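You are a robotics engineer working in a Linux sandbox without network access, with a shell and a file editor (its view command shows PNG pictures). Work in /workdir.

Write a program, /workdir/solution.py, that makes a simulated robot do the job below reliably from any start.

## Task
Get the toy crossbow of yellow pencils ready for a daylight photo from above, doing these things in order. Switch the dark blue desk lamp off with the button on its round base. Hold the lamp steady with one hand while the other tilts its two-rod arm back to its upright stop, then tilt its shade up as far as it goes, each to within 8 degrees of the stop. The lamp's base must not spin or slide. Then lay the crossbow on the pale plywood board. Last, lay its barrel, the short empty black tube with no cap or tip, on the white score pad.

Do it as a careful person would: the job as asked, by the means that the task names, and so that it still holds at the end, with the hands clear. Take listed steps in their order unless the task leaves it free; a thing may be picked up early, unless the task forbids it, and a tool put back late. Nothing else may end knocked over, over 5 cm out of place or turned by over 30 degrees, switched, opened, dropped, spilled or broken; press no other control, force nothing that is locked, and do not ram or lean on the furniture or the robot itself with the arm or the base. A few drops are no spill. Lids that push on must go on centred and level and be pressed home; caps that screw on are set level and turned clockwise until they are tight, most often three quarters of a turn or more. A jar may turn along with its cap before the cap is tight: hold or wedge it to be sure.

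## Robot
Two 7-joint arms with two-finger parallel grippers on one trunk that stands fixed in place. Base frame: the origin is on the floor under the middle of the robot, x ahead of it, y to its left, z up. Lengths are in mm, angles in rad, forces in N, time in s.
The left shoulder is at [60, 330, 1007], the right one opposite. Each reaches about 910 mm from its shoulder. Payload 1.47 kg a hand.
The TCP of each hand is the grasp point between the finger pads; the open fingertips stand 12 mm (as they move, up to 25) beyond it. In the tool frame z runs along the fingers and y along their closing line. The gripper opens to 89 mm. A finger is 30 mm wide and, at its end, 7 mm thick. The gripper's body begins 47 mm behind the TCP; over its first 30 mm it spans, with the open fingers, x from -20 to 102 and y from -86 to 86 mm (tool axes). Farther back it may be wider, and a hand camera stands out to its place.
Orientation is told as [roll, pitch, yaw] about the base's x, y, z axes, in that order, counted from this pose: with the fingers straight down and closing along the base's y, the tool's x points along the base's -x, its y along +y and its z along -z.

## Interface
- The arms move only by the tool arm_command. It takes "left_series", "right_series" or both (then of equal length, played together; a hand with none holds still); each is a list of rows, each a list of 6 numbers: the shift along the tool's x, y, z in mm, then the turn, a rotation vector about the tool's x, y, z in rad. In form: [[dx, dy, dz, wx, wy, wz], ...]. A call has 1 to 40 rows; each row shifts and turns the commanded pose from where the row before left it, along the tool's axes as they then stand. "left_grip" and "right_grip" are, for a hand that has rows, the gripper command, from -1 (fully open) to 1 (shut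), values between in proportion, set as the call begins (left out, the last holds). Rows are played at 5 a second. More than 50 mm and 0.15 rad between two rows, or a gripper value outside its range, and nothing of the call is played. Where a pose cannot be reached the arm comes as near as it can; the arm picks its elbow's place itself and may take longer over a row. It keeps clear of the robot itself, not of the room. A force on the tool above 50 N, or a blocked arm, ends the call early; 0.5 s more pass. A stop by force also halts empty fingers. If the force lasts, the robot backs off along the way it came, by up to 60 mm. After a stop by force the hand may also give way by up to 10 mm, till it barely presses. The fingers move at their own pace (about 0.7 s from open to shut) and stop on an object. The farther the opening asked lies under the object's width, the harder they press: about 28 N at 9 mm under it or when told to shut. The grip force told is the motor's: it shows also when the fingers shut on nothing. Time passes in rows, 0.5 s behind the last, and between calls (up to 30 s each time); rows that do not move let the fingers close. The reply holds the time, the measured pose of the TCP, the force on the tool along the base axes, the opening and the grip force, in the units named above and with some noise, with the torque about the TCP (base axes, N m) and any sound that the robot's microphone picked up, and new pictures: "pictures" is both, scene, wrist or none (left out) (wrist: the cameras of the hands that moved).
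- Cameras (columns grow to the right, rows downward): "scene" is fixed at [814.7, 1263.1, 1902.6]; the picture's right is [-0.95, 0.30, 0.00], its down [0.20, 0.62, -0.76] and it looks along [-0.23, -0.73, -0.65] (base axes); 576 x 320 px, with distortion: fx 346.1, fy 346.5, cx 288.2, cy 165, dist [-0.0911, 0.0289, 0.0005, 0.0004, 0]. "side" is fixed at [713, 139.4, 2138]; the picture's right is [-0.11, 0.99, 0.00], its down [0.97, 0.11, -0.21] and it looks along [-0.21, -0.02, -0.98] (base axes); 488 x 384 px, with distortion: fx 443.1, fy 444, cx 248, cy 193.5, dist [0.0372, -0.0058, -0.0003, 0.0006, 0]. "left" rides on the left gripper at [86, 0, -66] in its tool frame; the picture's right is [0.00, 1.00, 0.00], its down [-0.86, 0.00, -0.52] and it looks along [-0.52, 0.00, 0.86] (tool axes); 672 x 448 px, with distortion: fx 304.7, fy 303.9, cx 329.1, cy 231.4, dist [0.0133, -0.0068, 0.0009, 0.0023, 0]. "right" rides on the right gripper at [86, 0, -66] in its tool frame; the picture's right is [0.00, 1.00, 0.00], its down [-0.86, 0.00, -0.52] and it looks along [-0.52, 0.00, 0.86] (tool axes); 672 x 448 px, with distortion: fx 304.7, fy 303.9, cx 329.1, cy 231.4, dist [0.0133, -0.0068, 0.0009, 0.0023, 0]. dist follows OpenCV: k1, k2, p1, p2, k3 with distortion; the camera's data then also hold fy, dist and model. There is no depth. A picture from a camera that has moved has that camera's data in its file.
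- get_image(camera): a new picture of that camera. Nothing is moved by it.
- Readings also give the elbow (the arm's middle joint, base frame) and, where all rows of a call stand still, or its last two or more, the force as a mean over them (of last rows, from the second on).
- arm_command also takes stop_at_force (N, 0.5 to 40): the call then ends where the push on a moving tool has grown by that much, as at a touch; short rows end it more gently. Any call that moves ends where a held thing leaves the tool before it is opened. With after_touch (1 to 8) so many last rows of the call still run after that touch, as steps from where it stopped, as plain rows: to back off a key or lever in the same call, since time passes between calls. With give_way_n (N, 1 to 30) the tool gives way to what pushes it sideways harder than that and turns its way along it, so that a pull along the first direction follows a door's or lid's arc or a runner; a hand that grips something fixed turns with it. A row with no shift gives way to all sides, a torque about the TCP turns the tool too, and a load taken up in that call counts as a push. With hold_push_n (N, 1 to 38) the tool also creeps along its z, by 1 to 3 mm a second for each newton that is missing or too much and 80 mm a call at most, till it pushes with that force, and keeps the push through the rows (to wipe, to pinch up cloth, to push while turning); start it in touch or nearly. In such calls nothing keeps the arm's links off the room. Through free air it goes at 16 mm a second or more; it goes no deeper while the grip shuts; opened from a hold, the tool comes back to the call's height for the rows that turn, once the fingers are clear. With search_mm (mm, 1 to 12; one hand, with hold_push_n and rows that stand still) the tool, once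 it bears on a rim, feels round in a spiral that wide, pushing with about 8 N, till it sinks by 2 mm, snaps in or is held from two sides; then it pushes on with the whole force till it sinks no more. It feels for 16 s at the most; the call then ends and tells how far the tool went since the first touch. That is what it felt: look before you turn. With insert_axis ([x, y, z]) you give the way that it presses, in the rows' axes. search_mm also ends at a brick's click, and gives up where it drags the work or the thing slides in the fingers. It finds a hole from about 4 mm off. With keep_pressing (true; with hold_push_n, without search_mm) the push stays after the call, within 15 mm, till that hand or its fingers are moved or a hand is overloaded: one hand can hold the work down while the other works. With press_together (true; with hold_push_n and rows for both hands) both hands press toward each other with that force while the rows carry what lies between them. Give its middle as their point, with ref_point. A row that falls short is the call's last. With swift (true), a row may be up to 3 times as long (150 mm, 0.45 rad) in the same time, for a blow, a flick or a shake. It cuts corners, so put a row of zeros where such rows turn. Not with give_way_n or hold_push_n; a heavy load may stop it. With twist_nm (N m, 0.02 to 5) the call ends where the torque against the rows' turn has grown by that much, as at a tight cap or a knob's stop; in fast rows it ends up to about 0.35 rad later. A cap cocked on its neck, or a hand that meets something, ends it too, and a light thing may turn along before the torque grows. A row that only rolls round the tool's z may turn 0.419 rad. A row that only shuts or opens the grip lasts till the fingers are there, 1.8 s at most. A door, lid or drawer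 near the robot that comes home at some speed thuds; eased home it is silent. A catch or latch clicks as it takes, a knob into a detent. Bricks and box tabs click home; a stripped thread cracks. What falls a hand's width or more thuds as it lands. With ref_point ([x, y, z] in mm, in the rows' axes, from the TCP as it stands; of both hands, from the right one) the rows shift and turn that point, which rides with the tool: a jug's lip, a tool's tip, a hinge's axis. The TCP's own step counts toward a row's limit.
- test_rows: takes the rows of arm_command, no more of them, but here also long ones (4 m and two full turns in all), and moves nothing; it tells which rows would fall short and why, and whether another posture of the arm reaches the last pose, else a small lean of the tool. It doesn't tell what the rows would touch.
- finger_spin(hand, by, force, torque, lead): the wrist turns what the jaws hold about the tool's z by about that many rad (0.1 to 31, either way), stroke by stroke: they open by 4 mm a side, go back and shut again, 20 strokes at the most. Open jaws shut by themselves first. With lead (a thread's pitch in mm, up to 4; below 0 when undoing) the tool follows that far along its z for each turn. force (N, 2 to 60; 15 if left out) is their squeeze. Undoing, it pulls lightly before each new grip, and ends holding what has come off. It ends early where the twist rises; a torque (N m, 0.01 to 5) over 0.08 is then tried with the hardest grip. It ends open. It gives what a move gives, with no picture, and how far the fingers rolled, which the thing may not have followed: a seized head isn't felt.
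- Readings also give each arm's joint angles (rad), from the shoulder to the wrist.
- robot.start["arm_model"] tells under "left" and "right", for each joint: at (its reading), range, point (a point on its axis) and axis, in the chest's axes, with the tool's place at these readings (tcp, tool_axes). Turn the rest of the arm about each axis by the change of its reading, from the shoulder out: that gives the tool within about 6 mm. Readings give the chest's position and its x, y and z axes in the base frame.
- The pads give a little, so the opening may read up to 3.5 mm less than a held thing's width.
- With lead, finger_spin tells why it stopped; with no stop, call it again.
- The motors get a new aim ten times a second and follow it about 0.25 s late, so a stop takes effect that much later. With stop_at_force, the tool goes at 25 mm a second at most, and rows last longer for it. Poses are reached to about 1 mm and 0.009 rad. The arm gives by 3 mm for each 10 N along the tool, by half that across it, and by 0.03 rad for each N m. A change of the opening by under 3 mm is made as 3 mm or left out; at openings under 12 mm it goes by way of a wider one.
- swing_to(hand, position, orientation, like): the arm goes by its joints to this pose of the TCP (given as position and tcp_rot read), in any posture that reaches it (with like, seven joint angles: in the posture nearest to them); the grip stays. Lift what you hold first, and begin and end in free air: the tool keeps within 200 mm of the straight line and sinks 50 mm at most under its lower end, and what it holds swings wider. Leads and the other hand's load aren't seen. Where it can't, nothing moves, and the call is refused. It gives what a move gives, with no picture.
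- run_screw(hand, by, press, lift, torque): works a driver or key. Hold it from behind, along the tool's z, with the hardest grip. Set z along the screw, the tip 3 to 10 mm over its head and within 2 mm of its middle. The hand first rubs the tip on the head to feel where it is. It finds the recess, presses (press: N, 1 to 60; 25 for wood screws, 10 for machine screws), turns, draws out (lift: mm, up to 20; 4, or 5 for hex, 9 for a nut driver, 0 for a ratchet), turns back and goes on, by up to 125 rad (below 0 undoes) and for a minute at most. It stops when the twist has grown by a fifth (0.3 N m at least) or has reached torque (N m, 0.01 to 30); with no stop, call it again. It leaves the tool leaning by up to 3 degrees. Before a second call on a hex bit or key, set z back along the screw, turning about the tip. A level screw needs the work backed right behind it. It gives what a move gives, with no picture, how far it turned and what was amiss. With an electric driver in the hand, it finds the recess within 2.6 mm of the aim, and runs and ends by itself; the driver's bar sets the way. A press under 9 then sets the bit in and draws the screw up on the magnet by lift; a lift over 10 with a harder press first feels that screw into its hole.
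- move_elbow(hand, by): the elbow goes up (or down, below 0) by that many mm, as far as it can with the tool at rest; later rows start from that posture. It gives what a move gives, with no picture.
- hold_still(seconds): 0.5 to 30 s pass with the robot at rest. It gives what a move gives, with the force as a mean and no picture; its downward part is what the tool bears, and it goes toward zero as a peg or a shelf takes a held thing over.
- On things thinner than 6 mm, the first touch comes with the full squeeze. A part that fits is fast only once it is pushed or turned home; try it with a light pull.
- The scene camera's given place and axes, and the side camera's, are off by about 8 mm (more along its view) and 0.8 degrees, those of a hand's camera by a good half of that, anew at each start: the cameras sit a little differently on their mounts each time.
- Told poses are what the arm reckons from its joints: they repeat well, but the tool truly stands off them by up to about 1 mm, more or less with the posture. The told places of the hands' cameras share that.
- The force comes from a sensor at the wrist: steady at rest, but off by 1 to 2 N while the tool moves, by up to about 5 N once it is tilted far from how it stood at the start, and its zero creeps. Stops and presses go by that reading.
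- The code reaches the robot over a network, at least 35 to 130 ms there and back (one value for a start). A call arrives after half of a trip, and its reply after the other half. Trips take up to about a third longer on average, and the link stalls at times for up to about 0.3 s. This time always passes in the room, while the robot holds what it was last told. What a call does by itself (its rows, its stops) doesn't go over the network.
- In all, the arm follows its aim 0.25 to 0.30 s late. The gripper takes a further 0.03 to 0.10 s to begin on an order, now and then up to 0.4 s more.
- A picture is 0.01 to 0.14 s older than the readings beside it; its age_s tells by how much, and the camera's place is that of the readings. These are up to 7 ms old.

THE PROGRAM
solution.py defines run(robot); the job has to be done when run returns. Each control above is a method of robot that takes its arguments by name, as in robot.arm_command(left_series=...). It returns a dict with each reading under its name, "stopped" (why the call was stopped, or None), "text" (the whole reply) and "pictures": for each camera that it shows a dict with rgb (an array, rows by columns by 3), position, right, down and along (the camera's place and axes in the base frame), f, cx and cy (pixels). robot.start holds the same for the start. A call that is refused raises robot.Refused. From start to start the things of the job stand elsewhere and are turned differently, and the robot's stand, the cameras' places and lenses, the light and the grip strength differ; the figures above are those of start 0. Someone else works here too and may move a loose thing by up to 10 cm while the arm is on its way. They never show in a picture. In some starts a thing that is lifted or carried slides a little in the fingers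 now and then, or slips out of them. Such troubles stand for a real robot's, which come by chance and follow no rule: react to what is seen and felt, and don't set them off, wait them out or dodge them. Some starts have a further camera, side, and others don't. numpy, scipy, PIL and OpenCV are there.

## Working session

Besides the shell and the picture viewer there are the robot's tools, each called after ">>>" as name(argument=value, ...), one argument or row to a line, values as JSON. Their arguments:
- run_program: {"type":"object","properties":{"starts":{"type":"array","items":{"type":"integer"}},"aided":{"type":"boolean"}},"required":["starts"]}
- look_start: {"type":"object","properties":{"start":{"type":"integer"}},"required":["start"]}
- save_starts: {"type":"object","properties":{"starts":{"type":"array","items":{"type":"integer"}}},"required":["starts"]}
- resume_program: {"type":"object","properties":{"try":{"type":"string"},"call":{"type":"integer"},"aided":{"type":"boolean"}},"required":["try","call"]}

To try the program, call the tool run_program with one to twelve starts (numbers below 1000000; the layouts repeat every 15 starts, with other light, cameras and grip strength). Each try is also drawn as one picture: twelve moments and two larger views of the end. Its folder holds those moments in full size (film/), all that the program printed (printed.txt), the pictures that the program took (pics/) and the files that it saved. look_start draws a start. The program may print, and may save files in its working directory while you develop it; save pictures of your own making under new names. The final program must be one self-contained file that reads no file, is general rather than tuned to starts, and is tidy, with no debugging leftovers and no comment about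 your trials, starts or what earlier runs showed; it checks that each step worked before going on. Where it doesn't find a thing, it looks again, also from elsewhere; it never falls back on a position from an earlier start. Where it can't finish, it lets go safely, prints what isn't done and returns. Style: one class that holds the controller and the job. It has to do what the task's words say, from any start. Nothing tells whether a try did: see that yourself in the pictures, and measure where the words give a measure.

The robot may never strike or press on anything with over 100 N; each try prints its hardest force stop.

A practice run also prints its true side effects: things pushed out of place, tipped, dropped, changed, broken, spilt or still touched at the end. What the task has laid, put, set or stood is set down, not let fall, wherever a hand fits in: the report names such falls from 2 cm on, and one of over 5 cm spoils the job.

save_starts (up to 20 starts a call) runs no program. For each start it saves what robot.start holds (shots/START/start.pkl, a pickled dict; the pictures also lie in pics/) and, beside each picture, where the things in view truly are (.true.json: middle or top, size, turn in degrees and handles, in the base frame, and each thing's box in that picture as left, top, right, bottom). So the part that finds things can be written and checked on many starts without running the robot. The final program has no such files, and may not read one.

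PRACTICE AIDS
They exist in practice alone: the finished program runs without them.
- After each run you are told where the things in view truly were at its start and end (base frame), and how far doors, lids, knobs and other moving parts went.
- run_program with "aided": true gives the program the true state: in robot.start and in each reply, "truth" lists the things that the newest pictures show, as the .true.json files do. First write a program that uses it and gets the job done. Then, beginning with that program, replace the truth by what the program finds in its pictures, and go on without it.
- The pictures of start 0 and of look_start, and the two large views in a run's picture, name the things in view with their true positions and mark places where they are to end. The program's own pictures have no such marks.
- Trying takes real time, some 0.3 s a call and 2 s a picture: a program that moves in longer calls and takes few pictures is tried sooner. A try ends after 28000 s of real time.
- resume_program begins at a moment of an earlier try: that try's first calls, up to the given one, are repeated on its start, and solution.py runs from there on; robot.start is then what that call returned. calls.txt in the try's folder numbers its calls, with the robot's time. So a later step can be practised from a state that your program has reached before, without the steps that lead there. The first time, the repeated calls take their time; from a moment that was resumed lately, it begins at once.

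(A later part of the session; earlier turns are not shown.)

View /workdir/out/a.png

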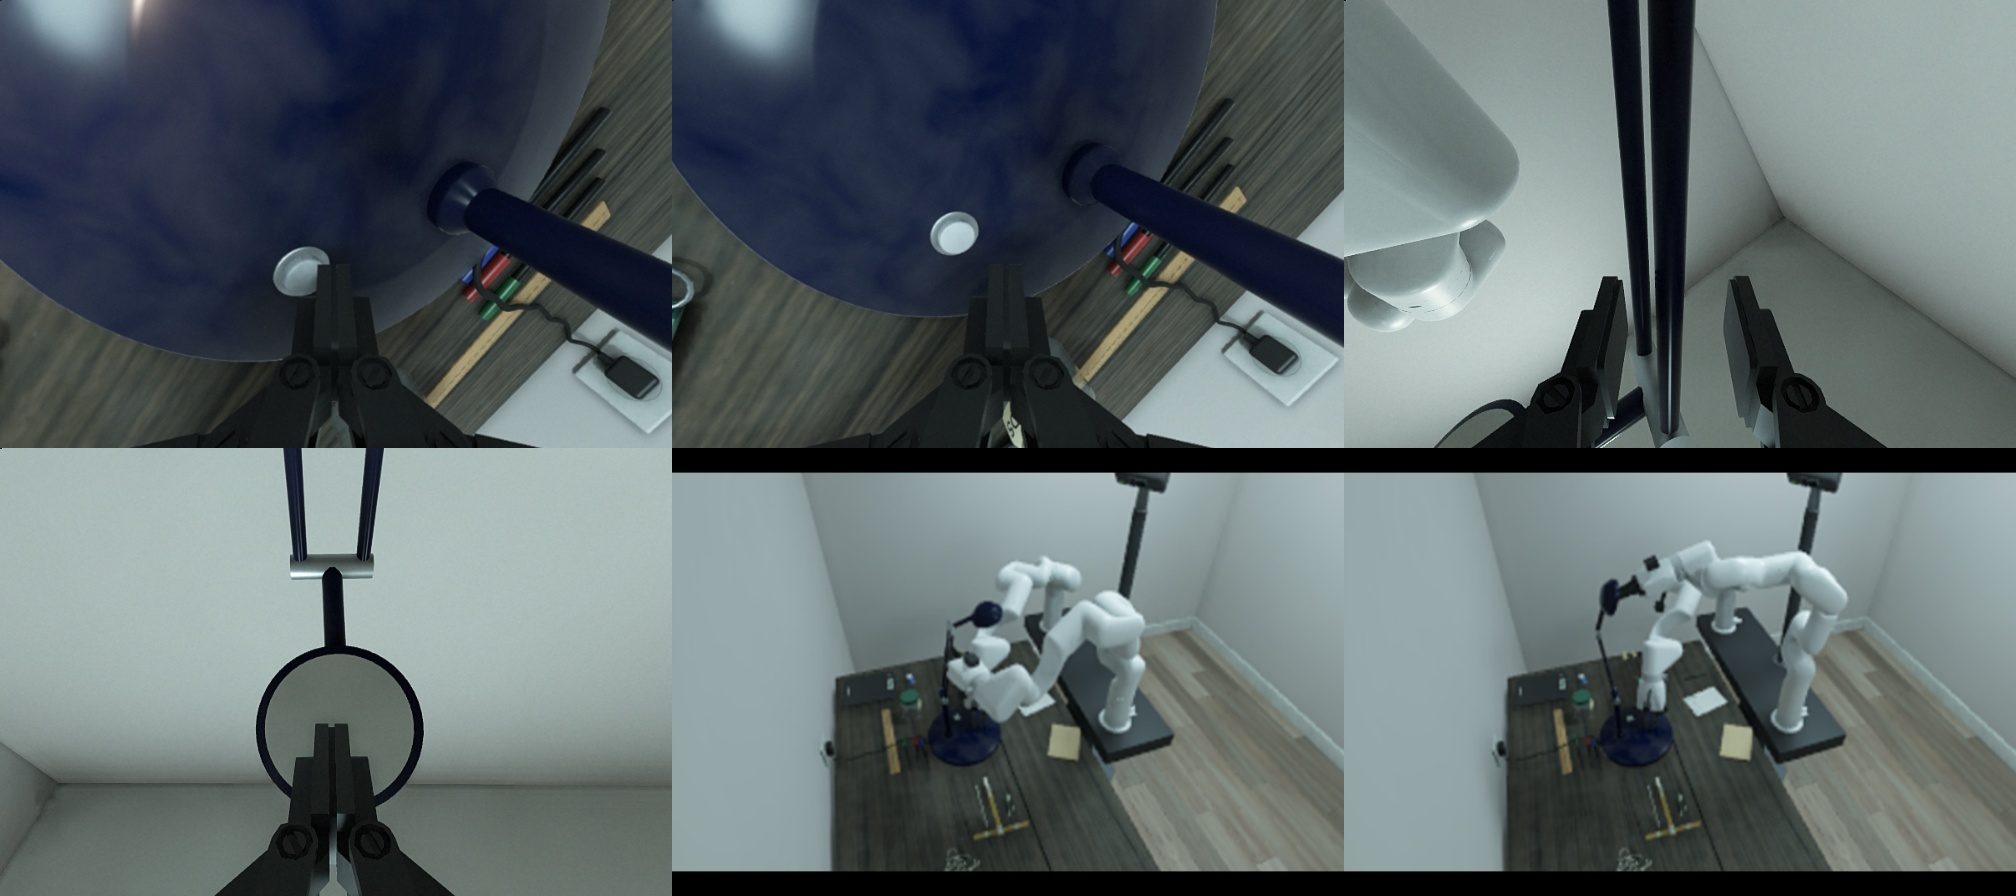

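```bash
cd /workdir && ls -la . src dev runs && cat src/00_head.py src/10_motion.py
```

```text
.:
total 72
drwxr-xr-x 10 agent agent  4096 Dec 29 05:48 .
drwxr-xr-x 22 root  root   4096 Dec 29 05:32 ..
drwxr-xr-x  2 agent agent  4096 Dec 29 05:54 __pycache__
-rwxr-xr-x  1 agent agent   173 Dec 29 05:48 build.sh
drwxr-xr-x  2 agent agent  4096 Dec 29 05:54 dev
drwxr-xr-x  2 agent agent  4096 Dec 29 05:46 out
drwxr-xr-x  2 agent agent  4096 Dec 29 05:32 pics
drwxr-xr-x  7 agent agent  4096 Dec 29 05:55 runs
drwxr-xr-x 17 agent agent  4096 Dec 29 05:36 shots
-rw-r--r--  1 agent agent 27929 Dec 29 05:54 solution.py
drwxr-xr-x  2 agent agent  4096 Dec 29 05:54 src
drwxr-xr-x  3 agent agent  4096 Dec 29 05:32 start0

dev:
total 64
drwxr-xr-x  2 agent agent 4096 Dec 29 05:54 .
drwxr-xr-x 10 agent agent 4096 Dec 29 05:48 ..
-rw-r--r--  1 agent agent 2952 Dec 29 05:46 cal0.py
-rw-r--r--  1 agent agent  413 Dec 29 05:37 common.py
-rw-r--r--  1 agent agent 1240 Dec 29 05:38 ex1.py
-rw-r--r--  1 agent agent 1611 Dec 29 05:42 ex2.py
-rw-r--r--  1 agent agent 1240 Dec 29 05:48 ex3.py
-rw-r--r--  1 agent agent 1318 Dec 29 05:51 ex4.py
-rw-r--r--  1 agent agent 3787 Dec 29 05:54 ex5.py
-rw-r--r--  1 agent agent 1913 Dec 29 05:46 geo0.py
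-rw-r--r--  1 agent agent 1019 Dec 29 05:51 geo1.py
-rw-r--r--  1 agent agent 1544 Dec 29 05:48 harness.py
-rw-r--r--  1 agent agent 1927 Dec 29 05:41 kin.py
-rw-r--r--  1 agent agent 2473 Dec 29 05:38 lib.py
-rw-r--r--  1 agent agent 1342 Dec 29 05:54 plan0.py
-rw-r--r--  1 agent agent 2347 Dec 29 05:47 sph0.py

runs:
total 28
drwxr-xr-x  7 agent agent 4096 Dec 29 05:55 .
drwxr-xr-x 10 agent agent 4096 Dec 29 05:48 ..
drwxr-xr-x  4 agent agent 4096 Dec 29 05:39 002_start0
drwxr-xr-x  4 agent agent 4096 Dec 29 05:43 003_start0
drwxr-xr-x  4 agent agent 4096 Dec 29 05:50 004_start0
drwxr-xr-x  4 agent agent 4096 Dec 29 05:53 005_start0
drwxr-xr-x  4 agent agent 4096 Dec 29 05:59 006_start0

src:
total 36
drwxr-xr-x  2 agent agent  4096 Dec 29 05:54 .
drwxr-xr-x 10 agent agent  4096 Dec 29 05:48 ..
-rw-r--r--  1 agent agent  2318 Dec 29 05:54 00_head.py
-rw-r--r--  1 agent agent 16029 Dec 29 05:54 10_motion.py
-rw-r--r--  1 agent agent  4251 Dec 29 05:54 40_lamp.py
"""Readies a toy crossbow for a daylight photo: lamp off and tilted away, crossbow and barrel laid out.

Lengths are in mm, angles in rad and forces in N; places are in the robot's base frame.
"""
from itertools import combinations, product
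from types import SimpleNamespace

import cv2
import numpy as np
from scipy import ndimage
from scipy.optimize import least_squares, minimize
from scipy.spatial.transform import Rotation

HANDS = ("left", "right")
UP = np.array([0.0, 0.0, 1.0])
FINGERS_DOWN = np.diag([-1.0, 1.0, -1.0])
DEG = np.pi / 180

# Balls that cover an arm stretched upright: link, place from the shoulder, radius.
ARM_BALLS = np.array([
    (0, 0, 0, -200, 70), (0, 0, 0, -100, 70), (1, 0, 0, 0, 85), (2, 0, -75, 30, 62), (2, 0, -65, 125, 60),
    (2, 0, 0, 170, 68), (3, 15, 0, 240, 68), (3, 52, 0, 293, 92), (4, 10, 0, 370, 88), (4, -25, 0, 440, 62),
    (5, -25, 0, 505, 62), (5, -25, 0, 570, 80), (5, -25, 0, 635, 86), (6, -90, 0, 640, 58),
    (6, -101, 0, 690, 50), (6, -101, 0, 732, 46)], float)
MAST_BALLS = np.array([(0, 0, z, 45) for z in range(780, 1480, 60)] + [(0, 0, 1540, 110)], float)
FULL_OPENING = 88.8
CAMERA_PLACE = np.array([86.0, 0.0, -66.0])
CAMERA_AXES = Rotation.from_matrix([[0, -0.8553, -0.518], [1, 0, 0], [0, -0.518, 0.8553]]).as_matrix()

# The lamp, in its own axes: forward (to the shade), sideways, up, from the middle of its foot.
BASE_RADIUS, BASE_RIM, BASE_TOP = 139.0, 14.0, 26.0
BUTTON = np.array([-10.0, 70.0, 33.0])
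ARM_PIVOT = np.array([-60.0, 0.0, 210.0])
ARM_LENGTH, ROD_OFFSET = 257.7, 22.0
ARM_STOP = -6.9 * DEG      # lean of the rods from the vertical at their upright stop
SHADE_STOP = 11.6 * DEG    # bend of the neck from the rods with the shade fully up
SHADE_REACH, SHADE_RADIUS, SHADE_FACE = 115.0, 51.0, 22.0


class Unfinished(Exception):
    """A step of the job could not be done."""


class CrossbowPhoto:
    """Controller for both arms, and the job itself."""

    def __init__(self, robot):
        self.robot = robot
        self.state = robot.start
        self.random = np.random.default_rng(0)
        self.chains = {hand: self.read_chain(hand) for hand in HANDS}
        self.aim = {hand: self.pose(hand) for hand in HANDS}
        self.mount = {hand: np.zeros(6) for hand in HANDS}
        self.desk = 750.0
        self.lamp = None

    # ------------------------------------------------------------------ geometry

    @staticmethod
    def unit(vector):
        vector = np.asarray(vector, float)
        return vector / np.linalg.norm(vector, axis=-1, keepdims=True)

    @staticmethod
    def heading(angle):
        return np.array([np.cos(angle), np.sin(angle), 0.0])

    @staticmethod
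    def turn(vector):
        return Rotation.from_rotvec(vector).as_matrix()

    def axes(self, z, x_near):
        """Tool axes with the fingers along z and the camera's side as near as can be to x_near."""
        z = self.unit(z)
        x = self.unit(x_near - z * np.dot(x_near, z))
        return np.column_stack([x, np.cross(z, x), z])

    @staticmethod
    def tip_length(opening):
        """How far the fingertips stand beyond the TCP; the fingers swing on 55 mm links."""
        return np.sqrt(55.0 ** 2 - (opening / 2 - 9) ** 2) - 30

    @staticmethod
    def other(hand):
        return HANDS[1 - HANDS.index(hand)]

    # ------------------------------------------------------------------ readings

    def pose(self, hand):
        turned = Rotation.from_euler("xyz", self.state[f"{hand}_tcp_rot"]).as_matrix()
        return np.array(self.state[f"{hand}_position"], float), turned @ FINGERS_DOWN

    def joints(self, hand):
        return np.array(self.state[f"{hand}_joint angles"], float)

    def force(self, hand):
        return np.array(self.state[f"{hand}_contact_force"], float)

    def opening(self, hand):
        return float(self.state[f"{hand}_gripper_width"])

    def shoulder(self, hand):
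        return self.chains[hand].points[0]

    # ------------------------------------------------------------------ kinematics

    def read_chain(self, hand):
        """The arm's joint axes and tool, restated for all joint angles at zero."""
        model = self.state["arm_model"][hand]
        origin, chest = np.array(self.state["chest position"]), np.array(self.state["chest axes"])
        told = SimpleNamespace(points=origin + np.array(model["point"]) @ chest,
                               axes=self.unit(np.array(model["axis"]) @ chest))
        turns, shifts = (part[0] for part in self.link_frames(told, -np.array([model["at"]])))
        tool = Rotation.from_matrix((np.array(model["tool_axes"]) @ chest).T).as_matrix()
        return SimpleNamespace(points=np.einsum("jab,jb->ja", turns[:7], told.points) + shifts[:7],
                               axes=np.einsum("jab,jb->ja", turns[:7], told.axes),
                               tcp=turns[7] @ (origin + np.array(model["tcp"]) @ chest) + shifts[7],
                               tool=turns[7] @ tool, limits=np.array(model["range"]))

    def link_frames(self, chain, q):
        turns, shifts = [np.tile(np.eye(3), (len(q), 1, 1))], [np.zeros((len(q), 3))]
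        for point, axis, angle in zip(chain.points, chain.axes, q.T):
            pivot = turns[-1] @ point + shifts[-1]
            turns.append(turns[-1] @ self.turn(angle[:, None] * axis))
            shifts.append(pivot - turns[-1] @ point)
        return np.stack(turns, 1), np.stack(shifts, 1)

    def forward(self, hand, q):
        """TCP, tool axes and Jacobian (lengths in units of 300 mm) for each row of joint angles."""
        chain = self.chains[hand]
        turns, shifts = self.link_frames(chain, q)
        tcp = turns[:, 7] @ chain.tcp + shifts[:, 7]
        points = np.einsum("njab,jb->nja", turns[:, :7], chain.points) + shifts[:, :7]
        axes = np.einsum("njab,jb->nja", turns[:, :7], chain.axes)
        jacobian = np.concatenate([np.cross(axes, tcp[:, None] - points) / 300, axes], 2).transpose(0, 2, 1)
        return tcp, turns[:, 7] @ chain.tool, jacobian

    def inverse(self, hand, places, tools, q, rounds):
        """Moves each row of joint angles the shortest way to its pose, and tells which arrive."""
        q, busy = q.copy(), np.arange(len(q))
        for _ in range(rounds):
            tcp, tool, jacobian = self.forward(hand, q[busy])
            twist = Rotation.from_matrix(tools[busy] @ tool.transpose(0, 2, 1)).as_rotvec()
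            error = np.concatenate([(places[busy] - tcp) / 300, twist], 1)
            far = np.abs(error).max(1) > 5e-4
            busy, error, jacobian = busy[far], error[far], jacobian[far]
            if not len(busy):
                break
            back = jacobian.transpose(0, 2, 1)
            step = (back @ np.linalg.solve(jacobian @ back + 1e-3 * np.eye(6), error[..., None]))[..., 0]
            q[busy] += step / np.maximum(1, np.abs(step).max(1, keepdims=True) / 0.35)
        return q, ~np.isin(np.arange(len(q)), busy)

    # ------------------------------------------------------------------ clearance

    def balls(self, hand, q, opening):
        """Centres and radii of balls that cover the arm; the last four cover the fingers."""
        chain, tip, half = self.chains[hand], self.tip_length(opening), opening / 2
        pairs = [(18, -120, 42), (24, -85, 36), (26, -62, 26), (half + 27, tip - 72, 22),
                 (half + 10, tip - 42, 19), (half + 4, tip - 15, 17)]
        gripper = np.array([(-48, 0, -100, 28), (94, 0, -78, 24), (58, 0, -102, 16)]
                           + [(0, side * y, z, r) for y, z, r in pairs for side in (-1, 1)])
        links = np.r_[ARM_BALLS[:, 0], [7] * len(gripper)].astype(int)
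        centres = np.vstack([chain.points[0] + ARM_BALLS[:, 1:4], chain.tcp + gripper[:, :3] @ chain.tool.T])
        turns, shifts = self.link_frames(chain, q)
        return (np.einsum("nkab,kb->nka", turns[:, links], centres) + shifts[:, links],
                np.r_[ARM_BALLS[:, 4], gripper[:, 3]])

    def lamp_frames(self, lamp):
        """Origin and axes of the lamp's base, arm and head; the last two have z along the rods and the neck."""
        base = np.array([lamp.x, lamp.y, self.desk]), self.turn(UP * lamp.yaw)
        arm = base[0] + base[1] @ ARM_PIVOT, base[1] @ self.turn([0, lamp.lean, 0])
        head = arm[0] + arm[1][:, 2] * ARM_LENGTH, arm[1] @ self.turn([0, lamp.bend, 0])
        return base, arm, head

    def lamp_rods(self, lamp):
        """Ends and radius of the lamp's post, hinges, rods and neck."""
        base, arm, head = self.lamp_frames(lamp)
        parts = [(base, (ARM_PIVOT[0], 0, BASE_TOP), ARM_PIVOT, 10), (arm, (0, -22, 0), (0, 22, 0), 15),
                 (arm, (0, -ROD_OFFSET, 0), (0, -ROD_OFFSET, ARM_LENGTH), 4.5),
                 (arm, (0, ROD_OFFSET, 0), (0, ROD_OFFSET, ARM_LENGTH), 4.5),
                 (head, (0, -24, 0), (0, 24, 0), 10), (head, (0, 0, 0), (0, 0, 75), 7)]
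        return [(origin + axes @ a, origin + axes @ b, radius) for (origin, axes), a, b, radius in parts]

    def lamp_distance(self, points, lamp):
        base, _, head = self.lamp_frames(lamp)
        gaps = []
        for a, b, radius in self.lamp_rods(lamp):
            share = np.clip((points - a) @ (b - a) / np.dot(b - a, b - a), 0, 1)
            gaps.append(np.linalg.norm(points - a - share[..., None] * (b - a), axis=-1) - radius)
        for middle, normal, radius, half in ((base[0], UP, BASE_RADIUS, BASE_TOP),
                                             (head[0] + head[1] @ (4, 0, SHADE_REACH), head[1][:, 0], SHADE_RADIUS, 19)):
            along = (points - middle) @ normal
            across = np.linalg.norm(points - middle - along[..., None] * normal, axis=-1)
            gaps.append(np.hypot(np.maximum(across - radius, 0), np.maximum(np.abs(along) - half, 0)))
        return np.min(gaps, 0)

    def clearance(self, hand, q, opening, lamp=None, floor=0.0, working=False):
        """Least gap to the desk (raised by floor), the lamp and the robot; working fingers are left out."""
        centres, radii = self.balls(hand, q, opening)
        room = centres[:, 2:, 2] - self.desk - floor
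        if lamp or self.lamp:
            room = np.minimum(room, self.lamp_distance(centres[:, 2:], lamp or self.lamp))
        room = (room - radii[2:])[:, :-4 if working else None]
        other = self.other(hand)
        beside, beside_radii = self.balls(other, self.joints(other)[None], self.opening(other))
        fixed = np.vstack([np.column_stack([beside[0], beside_radii]), MAST_BALLS])
        robot = np.linalg.norm(centres[:, 5:, None] - fixed[:, :3], axis=-1) - radii[5:, None] - fixed[:, 3]
        own = np.linalg.norm(centres[:, 12:, None] - centres[:, None, :8], axis=-1) - radii[12:, None] - radii[:8]
        return np.min([room.min(1), robot.min((1, 2)), own.min((1, 2)) + 20], 0)

    def joint_margin(self, hand, q):
        """Least turn left in any joint; the wrist is also kept from folding the camera onto the forearm."""
        low, high = self.chains[hand].limits.T
        return np.minimum(np.minimum(q - low, high - q).min(1), q[:, 5] + 1.0)

    # ------------------------------------------------------------------ planning

    def choose(self, hand, ways, opening, lamps=None, costs=None, gap=12.0, posture=None, seeds=10):
        """Picks the way (a list of tool poses) and the posture that the arm can follow best, or None.

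        lamps gives the lamp's shape at each pose, where it changes. With a posture, all ways begin from it.
        """
        places = np.array([[place for place, _ in way] for way in ways])
        tools = np.array([[tool for _, tool in way] for way in ways])
        index = np.repeat(np.arange(len(ways)), seeds if posture is None else 1)
        if posture is None:
            q = [0, 0.2, 0, 1.7, 0, 1.2, 0] + self.random.uniform(-1, 1, (len(index), 7)) * [.6, .4, .7, .4, 1.8, .6, 2.6]
            offset = places[index, 0] - 200 * tools[index, 0, :, 2] - self.shoulder(hand)
            q[:, 0] += np.arctan2(offset[:, 1], offset[:, 0]) * np.sign(self.chains[hand].axes[0, 2])
        else:
            q = np.tile(posture, (len(index), 1))
        first, least, agility = q, np.full(len(q), np.inf), np.full(len(q), np.inf)
        for step in range(places.shape[1]):
            q, fine = self.inverse(hand, places[index, step], tools[index, step], q, 25 if step else 40)
            if step == 0:
                if posture is None:
                    q = (q + np.pi) % (2 * np.pi) - np.pi
                first = q
            least = np.minimum(least, self.clearance(hand, q, opening, lamps and lamps[step], working=step > 0))
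            agility = np.minimum(agility, np.linalg.svd(self.forward(hand, q)[2], compute_uv=False)[:, -1])
            fine &= (least > gap) & (self.joint_margin(hand, q) > 0.12) & (agility > 0.05)
            index, q, first, least, agility = index[fine], q[fine], first[fine], least[fine], agility[fine]
            if not len(index):
                return None
        cost = (0.5 * np.abs(first[:, 2]) + 0.08 * np.abs(first - self.joints(hand)).max(1) + 0.06 / agility
                - np.minimum(least, 60) / 60 + (0 if costs is None else np.array(costs)[index]))
        best = np.argmin(cost)
        return SimpleNamespace(hand=hand, index=index[best], way=ways[index[best]], posture=first[best],
                               cost=cost[best], gap=least[best], agility=agility[best])

    def route(self, hand, goal):
        """Postures between which straight joint moves stay clear of everything, or None."""
        start, opening = self.joints(hand), self.opening(hand)
        ends = np.array([start, goal])
        lowest = self.balls(hand, ends, opening)
        floor = np.clip((lowest[0][:, 2:, 2] - lowest[1][2:]).min() - self.desk - 35, 0, 70)
        gaps = np.minimum(self.clearance(hand, ends, opening, floor=floor) - 3, 30)

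        def free(a, b):
            q = np.linspace(a, b, int(np.abs(b - a).max() / 0.04) + 2)
            needed = np.full(len(q), 30.0)
            for end, gap in zip(ends, gaps):
                needed = np.minimum(needed, gap + 40 * np.maximum(np.abs(q - end).max(1) - 0.1, 0))
            return np.all(self.clearance(hand, q, opening, floor=floor) > needed)

        trees = [[start]], [[goal]]
        if free(start, goal):
            return [goal]
        for attempt in range(600):
            spread = np.array([1, 1, 0.6, 1, 0.8, 0.8, 0.5]) * min(0.3 + attempt / 150, 1.0)
            via = start + (goal - start) * self.random.uniform() + self.random.normal(size=7) * spread
            if self.joint_margin(hand, via[None])[0] < 0.1 or self.clearance(hand, via[None], opening, floor=floor)[0] < 40:
                continue
            links = []
            for tree in trees:
                nearest = min(tree, key=lambda path: np.linalg.norm(path[-1] - via))
                links.append(next((path for path in (tree[0], nearest) if free(path[-1], via)), None))
                if links[-1]:
                    tree.append(links[-1] + [via])
            if all(links):
                return links[0][1:] + [via] + links[1][::-1]
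        return None

    # ------------------------------------------------------------------ moving

    def call(self, hand, control, /, **arguments):
        """Runs one control. Where it ends early or finds its own way, the aim becomes the measured pose."""
        self.state = getattr(self.robot, control)(**arguments)
        if self.state["stopped"] or control == "swing_to":
            self.aim[hand] = self.pose(hand)
        return self.state["stopped"]

    def swing(self, hand, goal):
        """Goes through free air to a posture, in legs short enough to keep to the planned route."""
        route = self.route(hand, goal)
        for posture in route or []:
            share = 0.0
            while share < 1.0:
                share = self.swing_leg(hand, posture)
                if not share:
                    return False
        return route is not None

    def swing_leg(self, hand, posture):
        """Swings as far toward a posture as one move may, and returns that share of the way."""
        start = self.joints(hand)
        for share in (1.0, 0.7, 0.5, 0.35, 0.2, 0.1):
            q = np.linspace(start, start + (posture - start) * share, 13)
            tcp, tool, _ = self.forward(hand, q)
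            bulge = np.linalg.norm(tcp - np.linspace(tcp[0], tcp[-1], len(q)), axis=1).max()
            if bulge > 110 or tcp[:, 2].min() < min(tcp[0, 2], tcp[-1, 2]) - 25:
                continue
            turned = Rotation.from_matrix(tool[-1] @ FINGERS_DOWN.T).as_euler("xyz")
            try:
                stopped = self.call(hand, "swing_to", hand=hand, position=tcp[-1].tolist(),
                                    orientation=turned.tolist(), like=q[-1].tolist())
            except self.robot.Refused:
                continue
            return 0.0 if stopped else share
        return 0.0

    def glide(self, hand, poses, step=30.0, opening=None, rest=0, **options):
        """Plays straight moves through the poses, then rest still rows. Returns why it stopped early, if it did."""
        place, tool = self.aim[hand]
        rows = []
        for next_place, next_tool in poses:
            twist = Rotation.from_matrix(tool.T @ next_tool).as_rotvec()
            count = int(max(np.linalg.norm(next_place - place) / step, np.linalg.norm(twist) / min(step / 250, 0.12))) + 1
            for _ in range(count):
                rows.append([*(tool.T @ (next_place - place) / count), *(twist / count)])
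                tool = tool @ self.turn(twist / count)
            place = next_place
        rows = np.array(rows + [[0.0] * 6] * rest).tolist()
        if opening is not None:
            options[f"{hand}_grip"] = float(np.clip(1 - 2 * opening / FULL_OPENING, -1, 1))
        self.aim[hand] = place, tool
        for first in range(0, len(rows), 40):
            if self.call(hand, "arm_command", **{f"{hand}_series": rows[first:first + 40]}, **options):
                break
        return self.state["stopped"]

    def shift(self, hand, by, **options):
        place, tool = self.aim[hand]
        return self.glide(hand, [(place + by, tool)], **options)

    def set_opening(self, hand, opening):
        return self.glide(hand, [], opening=opening, rest=3)
```

```bash
cd /workdir && cat src/40_lamp.py dev/ex5.py dev/harness.py dev/cal0.py dev/common.py dev/plan0.py build.sh
```

```text
    # ------------------------------------------------------------------ lamp: plans

    @staticmethod
    def reshaped(lamp, **changes):
        return SimpleNamespace(**{**vars(lamp), **changes})

    def lowest_edge(self, tool, opening, toward):
        """Middle of the fingertips' edge that leads in a direction, from the TCP."""
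        lead = np.round(toward @ tool, 2)
        return tool @ (15 * np.sign(lead[0]), (opening / 2 + 7) * np.sign(lead[1]), self.tip_length(opening))

    def plan_press(self, hand, spots, opening, rolls, hover=45.0):
        """Plans to come straight down on one of the spots with the fingertips, leaning no more than needed."""
        ways, costs = [], []
        for spot, lean, swerve, roll in product(spots, (0, 12, 24, 36, 48), (-40, -20, 0, 20, 40), rolls):
            outward = spot - self.shoulder(hand)
            toward = self.heading(np.arctan2(outward[1], outward[0]) + swerve * DEG)
            tool = self.axes(np.sin(lean * DEG) * toward - np.cos(lean * DEG) * UP, toward) @ self.turn(UP * roll * DEG)
            place = spot - self.lowest_edge(tool, opening, -UP)
            ways.append([(place + UP * hover, tool), (place, tool)])
            costs.append(lean / 60 + abs(swerve) / 200)
        return self.choose(hand, ways, opening, costs=costs, seeds=5)

    def plan_button(self, hand):
        origin, axes = self.lamp_frames(self.lamp)[0]
        return self.plan_press(hand, [origin + axes @ BUTTON], 0.0, (0, 90, -90, 180))

    def plan_hold(self, hand):
        """The front of the base is what would lift as the arm goes back, and it is clear of the button."""
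        origin, axes = self.lamp_frames(self.lamp)[0]
        return self.plan_press(hand, [origin + axes @ (62, side, BASE_TOP) for side in (-15, 15)], 30.0, (0, 180))

    def plan_arm(self, hand):
        """Plans to take one rod from its outer side and carry it round the lower hinge."""
        leans = np.linspace(self.lamp.lean, ARM_STOP - 4 * DEG, 4)
        lamps = [self.reshaped(self.lamp, lean=lean) for lean in leans]
        frames = [self.lamp_frames(lamp)[1] for lamp in lamps]
        ways, costs = [], []
        for side, aslant, slope, height, flip in product((-1, 1), (40, 55, 70, 85), (-30, -15, 0, 15, 30), (150, 185), (-1, 1)):
            inward = -np.array([np.cos(aslant * DEG), side * np.sin(aslant * DEG), 0])
            tool = self.axes(np.cos(slope * DEG) * inward + np.sin(slope * DEG) * UP, flip * UP)
            place = np.array([0, side * ROD_OFFSET, height]) - 10 * tool[:, 2]
            way = [(origin + axes @ place, axes @ tool) for origin, axes in frames]
            ways.append([(way[0][0] - 70 * way[0][1][:, 2], way[0][1])] + way + [(way[-1][0] - 70 * way[-1][1][:, 2], way[-1][1])])
            costs.append(abs(slope) / 80 + abs(aslant - 70) / 120 + (185 - height) / 120)
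        return self.choose(hand, ways, 40.0, lamps=lamps[:1] + lamps + lamps[-1:], costs=costs, seeds=8)

    def plan_shade(self, hand):
        """Plans to push the shade round the upper hinge with the fingertips on its flat face."""
        bends = np.linspace(self.lamp.bend, SHADE_STOP - 5 * DEG, 4)
        lamps = [self.reshaped(self.lamp, bend=bend) for bend in bends]
        frames = [self.lamp_frames(lamp)[2] for lamp in lamps]
        ways, costs = [], []
        for first, last, swerve, roll in product((35, 50, 65), (45, 60, 75), (-30, -15, 0, 15, 30), (0, 90, -90)):
            way = []
            for (origin, axes), attack in zip(frames, np.linspace(first, last, len(frames)) * DEG):
                along = self.turn([swerve * DEG, 0, 0]) @ (-np.sin(attack), 0, -np.cos(attack))
                tool = axes @ self.axes(along, np.array([1.0, 0, 0])) @ self.turn(UP * roll * DEG)
                spot = origin + axes @ (SHADE_FACE, 0, SHADE_REACH + 18)
                way.append((spot - self.lowest_edge(tool, 0.0, -axes[:, 0]), tool))
            ways.append([(way[0][0] + 45 * frames[0][1][:, 0], way[0][1])] + way + [(way[-1][0] + 60 * frames[-1][1][:, 0], way[-1][1])])
            costs.append(abs(swerve) / 100 + abs(roll) / 400 + abs(first - last) / 200)
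        return self.choose(hand, ways, 0.0, lamps=lamps[:1] + lamps + lamps[-1:], costs=costs, gap=6.0, seeds=8)

def run(robot):
    c=Dev(robot); c.verbose=False; T={t['name']:t for t in robot.start['truth']}; c.lamp=c.true_lamp(T)
    def extra(): return [x for x in c.state['text'].split('\n') if not re_plain.match(x) and 'mean force' not in x]
    def tr():
        T=c.truth('side'); T.update(c.truth('scene'))
        print('   TRUTH',T['desk lamp']['centre'],T['desk lamp']['yaw'],T['desk lamp']['tilt'],'arm',T['lamp arm']['now'],'head',T['lamp head']['now'])
    near='left' if c.lamp.y>0 else 'right'; far=c.other(near)
    for h in HANDS: print(c.swing(h,np.array([-.3,-.5,0,1.9,0,1.7,0])))
    h='right'; c.set_opening(h,0); p=c.plan_button(h); print(c.swing(h,p.posture))
    c.glide(h,[p.way[0],(p.way[1][0]+UP*10,p.way[1][1])],rest=1)
    c.shot(h,'button')
    c.shift(h,-UP*20,step=3,stop_at_force=2); print('touch',c.pose(h)[0]-p.way[1][0],c.force(h),extra())
    for i in range(14):
        c.shift(h,-UP*1.0,rest=2); print('  ',i,c.pose(h)[0]-p.way[1][0],c.aim[h][0]-p.way[1][0],c.force(h),extra())
        if c.force(h)[2]>25: break
    c.glide(h,[p.way[0]]); print(extra()); c.shot(h,'button2')
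    h=far; c.set_opening(h,30)
    if far=='left': c.swing('right',np.array([-.3,-.5,0,1.9,0,1.7,0]))
    p=c.plan_hold(h); print(c.swing(h,p.posture))
    c.glide(h,[p.way[0],(p.way[1][0]+UP*10,p.way[1][1])],rest=1)
    c.shift(h,-UP*20,step=3,stop_at_force=3); print('touch',c.pose(h)[0]-p.way[1][0],c.force(h),extra())
    c.glide(h,[],rest=12,hold_push_n=28,keep_pressing=True,insert_axis=(-UP@c.aim[h][1]).tolist()); print('hold',c.pose(h)[0]-p.way[1][0],c.force(h),extra())
    hold=p
    h=near; c.set_opening(h,40); p=c.plan_arm(h); print(c.swing(h,p.posture))
    c.glide(h,p.way[:2],rest=1); c.shot(h,'rod'); print('before',c.force(h))
    c.set_opening(h,0); print('grip',c.force(h),c.opening(h),c.force(far))
    o,A=c.lamp_frames(c.lamp)[1]; place=A.T@(p.way[1][0]-o); tool=A.T@p.way[1][1]
    for lean in list(np.arange(32.4,28,-1))+list(np.arange(25,-4,-5))+list(np.arange(-4,-14,-1)):
        o,A=c.lamp_frames(c.reshaped(c.lamp,lean=lean*DEG))[1]
        c.glide(h,[(o+A@place,A@tool)],step=6,rest=2)
        print('  lean',lean,'F',c.force(h)@A,'lag',(c.pose(h)[0]-c.aim[h][0])@A,'T',np.array(c.state[h+'_wrist_torque'])@A,'far',c.force(far),c.pose(far)[0]-hold.way[1][0],extra())
        if np.linalg.norm(c.force(h))>30: break
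    tr()
    o,A=c.lamp_frames(c.reshaped(c.lamp,lean=ARM_STOP))[1]; c.glide(h,[(o+A@place,A@tool)],step=6,rest=2); print(c.force(h)@A)
    c.set_opening(h,40); c.shift(h,-70*c.aim[h][1][:,2]); tr()
    c.lamp.lean=ARM_STOP; c.set_opening(h,0); p=c.plan_shade(h); print(c.swing(h,p.posture))
    c.glide(h,p.way[:1],rest=1); c.shot(h,'shade')
    o,A=c.lamp_frames(c.lamp)[2]
    c.glide(h,[(p.way[1][0]+10*A[:,0],p.way[1][1])]); c.shift(h,-20*A[:,0],step=3,stop_at_force=2); print('touch',(c.pose(h)[0]-p.way[1][0])@A,c.force(h)@A,extra())
    from scipy.spatial.transform import Slerp
    b=np.linspace(c.lamp.bend,SHADE_STOP-5*DEG,4); F=[c.lamp_frames(c.reshaped(c.lamp,bend=x))[2] for x in b]
    loc=np.array([A.T@(w[0]-o) for (o,A),w in zip(F,p.way[1:5])]); sl=Slerp(-b,Rotation.from_matrix([A.T@w[1] for (o,A),w in zip(F,p.way[1:5])]))
    for bend in np.r_[np.arange(59,16,-5),np.arange(16,0,-1.5)]*DEG:
        o,A=c.lamp_frames(c.reshaped(c.lamp,bend=bend))[2]; x=np.clip(-bend,-b[0],-b[-1])
        c.glide(h,[(o+A@[np.interp(x,-b,loc[:,k]) for k in range(3)],A@sl(x).as_matrix())],step=6,rest=2)
        print('  bend %.1f'%(bend/DEG),'F',c.force(h)@A,'lag',(c.pose(h)[0]-c.aim[h][0])@A,'far',c.force(far),c.pose(far)[0]-hold.way[1][0],extra())
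        if np.linalg.norm(c.force(h))>20: break
    tr()
    c.shift(h,60*A[:,0]); c.aim[far]=c.pose(far); c.shift(far,UP*60); print(c.pose(far)[0]-hold.way[1][0],extra()); tr()

import pickle, time
np.set_printoptions(precision=2,suppress=True,linewidth=170)
class Dev(CrossbowPhoto):
    verbose=True
    def call(self,hand,control,/,**a):
        r=super().call(hand,control,**a); l=self.state; h=hand
        if self.verbose:
            extra=[x for x in l['text'].split('\n') if not re_plain.match(x)]
            print(f"  {control[:5]} {h} t={l['clock']} p={l[h+'_position']} F={l[h+'_contact_force']} T={l[h+'_wrist_torque']} w={l[h+'_gripper_width']}/{l[h+'_grip_force']} oF={l[self.other(h)+'_contact_force']} q={np.array(l[h+'_joint angles'])}", {k:v for k,v in a.items() if k not in('left_series','right_series','position','orientation','like','hand')}, extra or '', ('dq=%.2f'%np.abs(np.array(a['like'])-self.joints(h)).max()) if 'like' in a else '')
        return r
    def truth(self,cam='scene'):
        r=self.robot.get_image(camera=cam); return {t['name']:t for t in r['truth']}
    def true_lamp(self,T):
        return SimpleNamespace(x=T['desk lamp']['centre'][0],y=T['desk lamp']['centre'][1],yaw=(T['desk lamp']['yaw']-90)*DEG,lean=(T['lamp arm']['now']+18.1)*DEG,bend=SHADE_STOP+(T['lamp head']['now']+50)*DEG)
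    def shot(self,cam,name):
        r=self.robot.get_image(camera=cam); r['state']={k:v for k,v in self.state.items() if k not in('pictures','truth')}; pickle.dump(r,open(f'v_{name}.pkl','wb')); return r
import re
re_plain=re.compile(r'^(clock|(left|right)_(position|tcp_rot|contact_force|wrist_torque|gripper_width|grip_force|joint angles|elbow)|chest \w+):|.*joints allow a turn')
import sys; sys.path.insert(0,'dev')
from common import *
from scipy.spatial.transform import Rotation as Rot
from scipy.optimize import least_squares
np.set_printoptions(precision=3,suppress=True,linewidth=150)
def view(p): 
    return dict(rgb=p['rgb'],pos=np.array(p['position']),A=Rot.from_matrix(np.column_stack([p['right'],p['down'],p['along']])).as_matrix(),K=np.array([[p['f'],0,p['cx']],[0,p['fy'],p['cy']],[0,0,1]]),dist=np.array(p['dist']))
def cam(v,m): return v['pos']+v['A']@m[:3], v['A']@Rot.from_rotvec(m[3:6]).as_matrix()
def project(v,P,m=np.zeros(6)):
    o,A=cam(v,m); c=(P-o)@A; z=np.maximum(c[...,2],1e-3); x=c[...,0]/z; y=c[...,1]/z; r2=np.minimum(x*x+y*y,2.5)
    k1,k2,p1,p2,k3=v['dist']; g=1+r2*(k1+r2*(k2+r2*k3))
    xc=np.clip(x,-2,2); yc=np.clip(y,-2,2)
    u=x*g+2*p1*xc*yc+p2*(r2+2*xc*xc); w=y*g+p1*(r2+2*yc*yc)+2*p2*xc*yc
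    return np.stack([u*v['K'][0,0]+v['K'][0,2],w*v['K'][1,1]+v['K'][1,2]],-1)
def rays(v,uv): 
    n=cv2.undistortPoints(np.asarray(uv,float).reshape(-1,1,2),v['K'],v['dist']).reshape(-1,2); return np.column_stack([n,np.ones(len(n))])
def hit(v,r,z,m):
    o,A=cam(v,m); d=r@A.T; return o+d*((z-o[2])/d[:,2])[:,None]
def getv(run,n):
    r=pickle.load(open(f'runs/{run}/v_{n}.pkl','rb')); v=view(list(r['pictures'].values())[0]); v['truth']={t['name']:t for t in r.get('truth',[])}; return v
def calib(vs):
    sift=cv2.SIFT_create(3000,contrastThreshold=0.01)
    F=[]
    for v in vs:
        g=cv2.cvtColor(v['rgb'],cv2.COLOR_RGB2GRAY); mask=np.full(g.shape,255,np.uint8); mask[275:,40:235]=0; mask[275:,430:640]=0
        k,d=sift.detectAndCompute(g,mask); r=rays(v,[a.pt for a in k]); F.append((r,d,hit(v,r,750,np.zeros(6))))
    M=[]
    for i in range(len(vs)):
        for j in range(i):
            near=(np.linalg.norm(F[i][2][:,None]-F[j][2][None],axis=2)<30).astype(np.uint8)
            ms=cv2.BFMatcher().knnMatch(F[i][1],F[j][1],2,mask=near)
            g=np.array([(a[0].queryIdx,a[0].trainIdx) for a in ms if len(a)==2 and a[0].distance<0.7*a[1].distance and a[0].distance<250]).reshape(-1,2)
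            print(i,j,len(g),end='; ')
            if len(g): M.append((i,j,F[i][0][g[:,0]],F[j][0][g[:,1]]))
    def res(x):
        return np.concatenate([(hit(vs[i],a,x[6],x)-hit(vs[j],b,x[6],x))[:,:2].ravel() for i,j,a,b in M]+[x[:3]/5,x[3:6]/0.01,[(x[6]-750)/5]])
    x=np.r_[np.zeros(6),750]
    for s in(5,2,0.7): x=least_squares(res,x,loss='cauchy',f_scale=s,x_scale=[1,1,1,.003,.003,.003,1]).x
    r=res(x); print('\n',x,np.median(np.abs(r)),np.median(np.abs(res(np.r_[np.zeros(6),750]))))
    return x
if __name__=='__main__':
    d,t=load(0)
    L=[view(d['pictures']['left'])]+[getv('002_start0',n) for n in('cross_top','cross_near','lamp_side_hi')]+[getv('003_start0','side_l')]
    R=[view(d['pictures']['right'])]+[getv('002_start0',n) for n in('barrel','base','lamp_right')]+[getv('003_start0','side_r')]
    np.save('out/mL.npy',calib(L)); np.save('out/mR.npy',calib(R))
import pickle, json, glob, os, numpy as np, cv2
def load(s):
    d=pickle.load(open(f'/workdir/shots/{s}/start.pkl','rb'))
    t={}
    for f in glob.glob(f'/workdir/shots/{s}/pics/*.true.json'):
        for th in json.load(open(f))['things']:
            t.setdefault(th['name'],th)
    return d,t
def save(name,rgb): cv2.imwrite('/workdir/out/'+name,np.ascontiguousarray(rgb[...,::-1]) if rgb.ndim==3 else rgb)
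import sys; sys.path.insert(0,'dev')
from common import *
import time
exec(''.join(open(f).read() for f in sorted(glob.glob('src/[0-8]*.py'))+['dev/harness.py']))
class Fake:
    def __init__(s,d): s.start=d
def put(c,h,q,w):
    c.state=dict(c.state); c.state[h+'_joint angles']=list(q); c.state[h+'_gripper_width']=w
def show(n,p):
    if p is None: print('   ',n,'NONE'); return
    print('   ',n,p.hand,'cost %.2f gap %.0f ag %.2f'%(p.cost,p.gap,p.agility),p.posture,'z',p.way[1][1][:,2],'x',p.way[1][1][:,0],'p',p.way[1][0].round())
if __name__=='__main__':
    d,t=load(0)
    for x,y in[(650,330),(700,280),(650,130),(700,180),(650,-270),(700,30),(650,-70),(700,-320),(700,330),(600,230)]:
        c=Dev(Fake(d)); c.lamp=c.true_lamp(t); c.lamp.x=x; c.lamp.y=y; print(x,y); t0=time.time()
        park={'left':[-.5,-.5,0,1.9,0,1.7,0],'right':[-.5,-.5,0,1.9,0,1.7,0]}
        for h in HANDS: put(c,h,park[h],89)
        for h in HANDS: show('button',c.plan_button(h))
        near='left' if y>0 else 'right'; far=c.other(near)
        p=c.plan_hold(far); show('hold',p)
        if p is None: continue
        q,_=c.inverse(far,p.way[1][0][None],p.way[1][1][None],p.posture[None],30); put(c,far,q[0],30)
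        show('arm',c.plan_arm(near)); c.lamp.lean=ARM_STOP
        show('shade',c.plan_shade(near)); print('    time',time.time()-t0)
#!/bin/bash
cd /workdir
if [ -z "$1" ]; then cat src/*.py > solution.py; else cat src/[0-8]*.py dev/harness.py dev/$1.py > solution.py; fi
python3 -m py_compile solution.py
```

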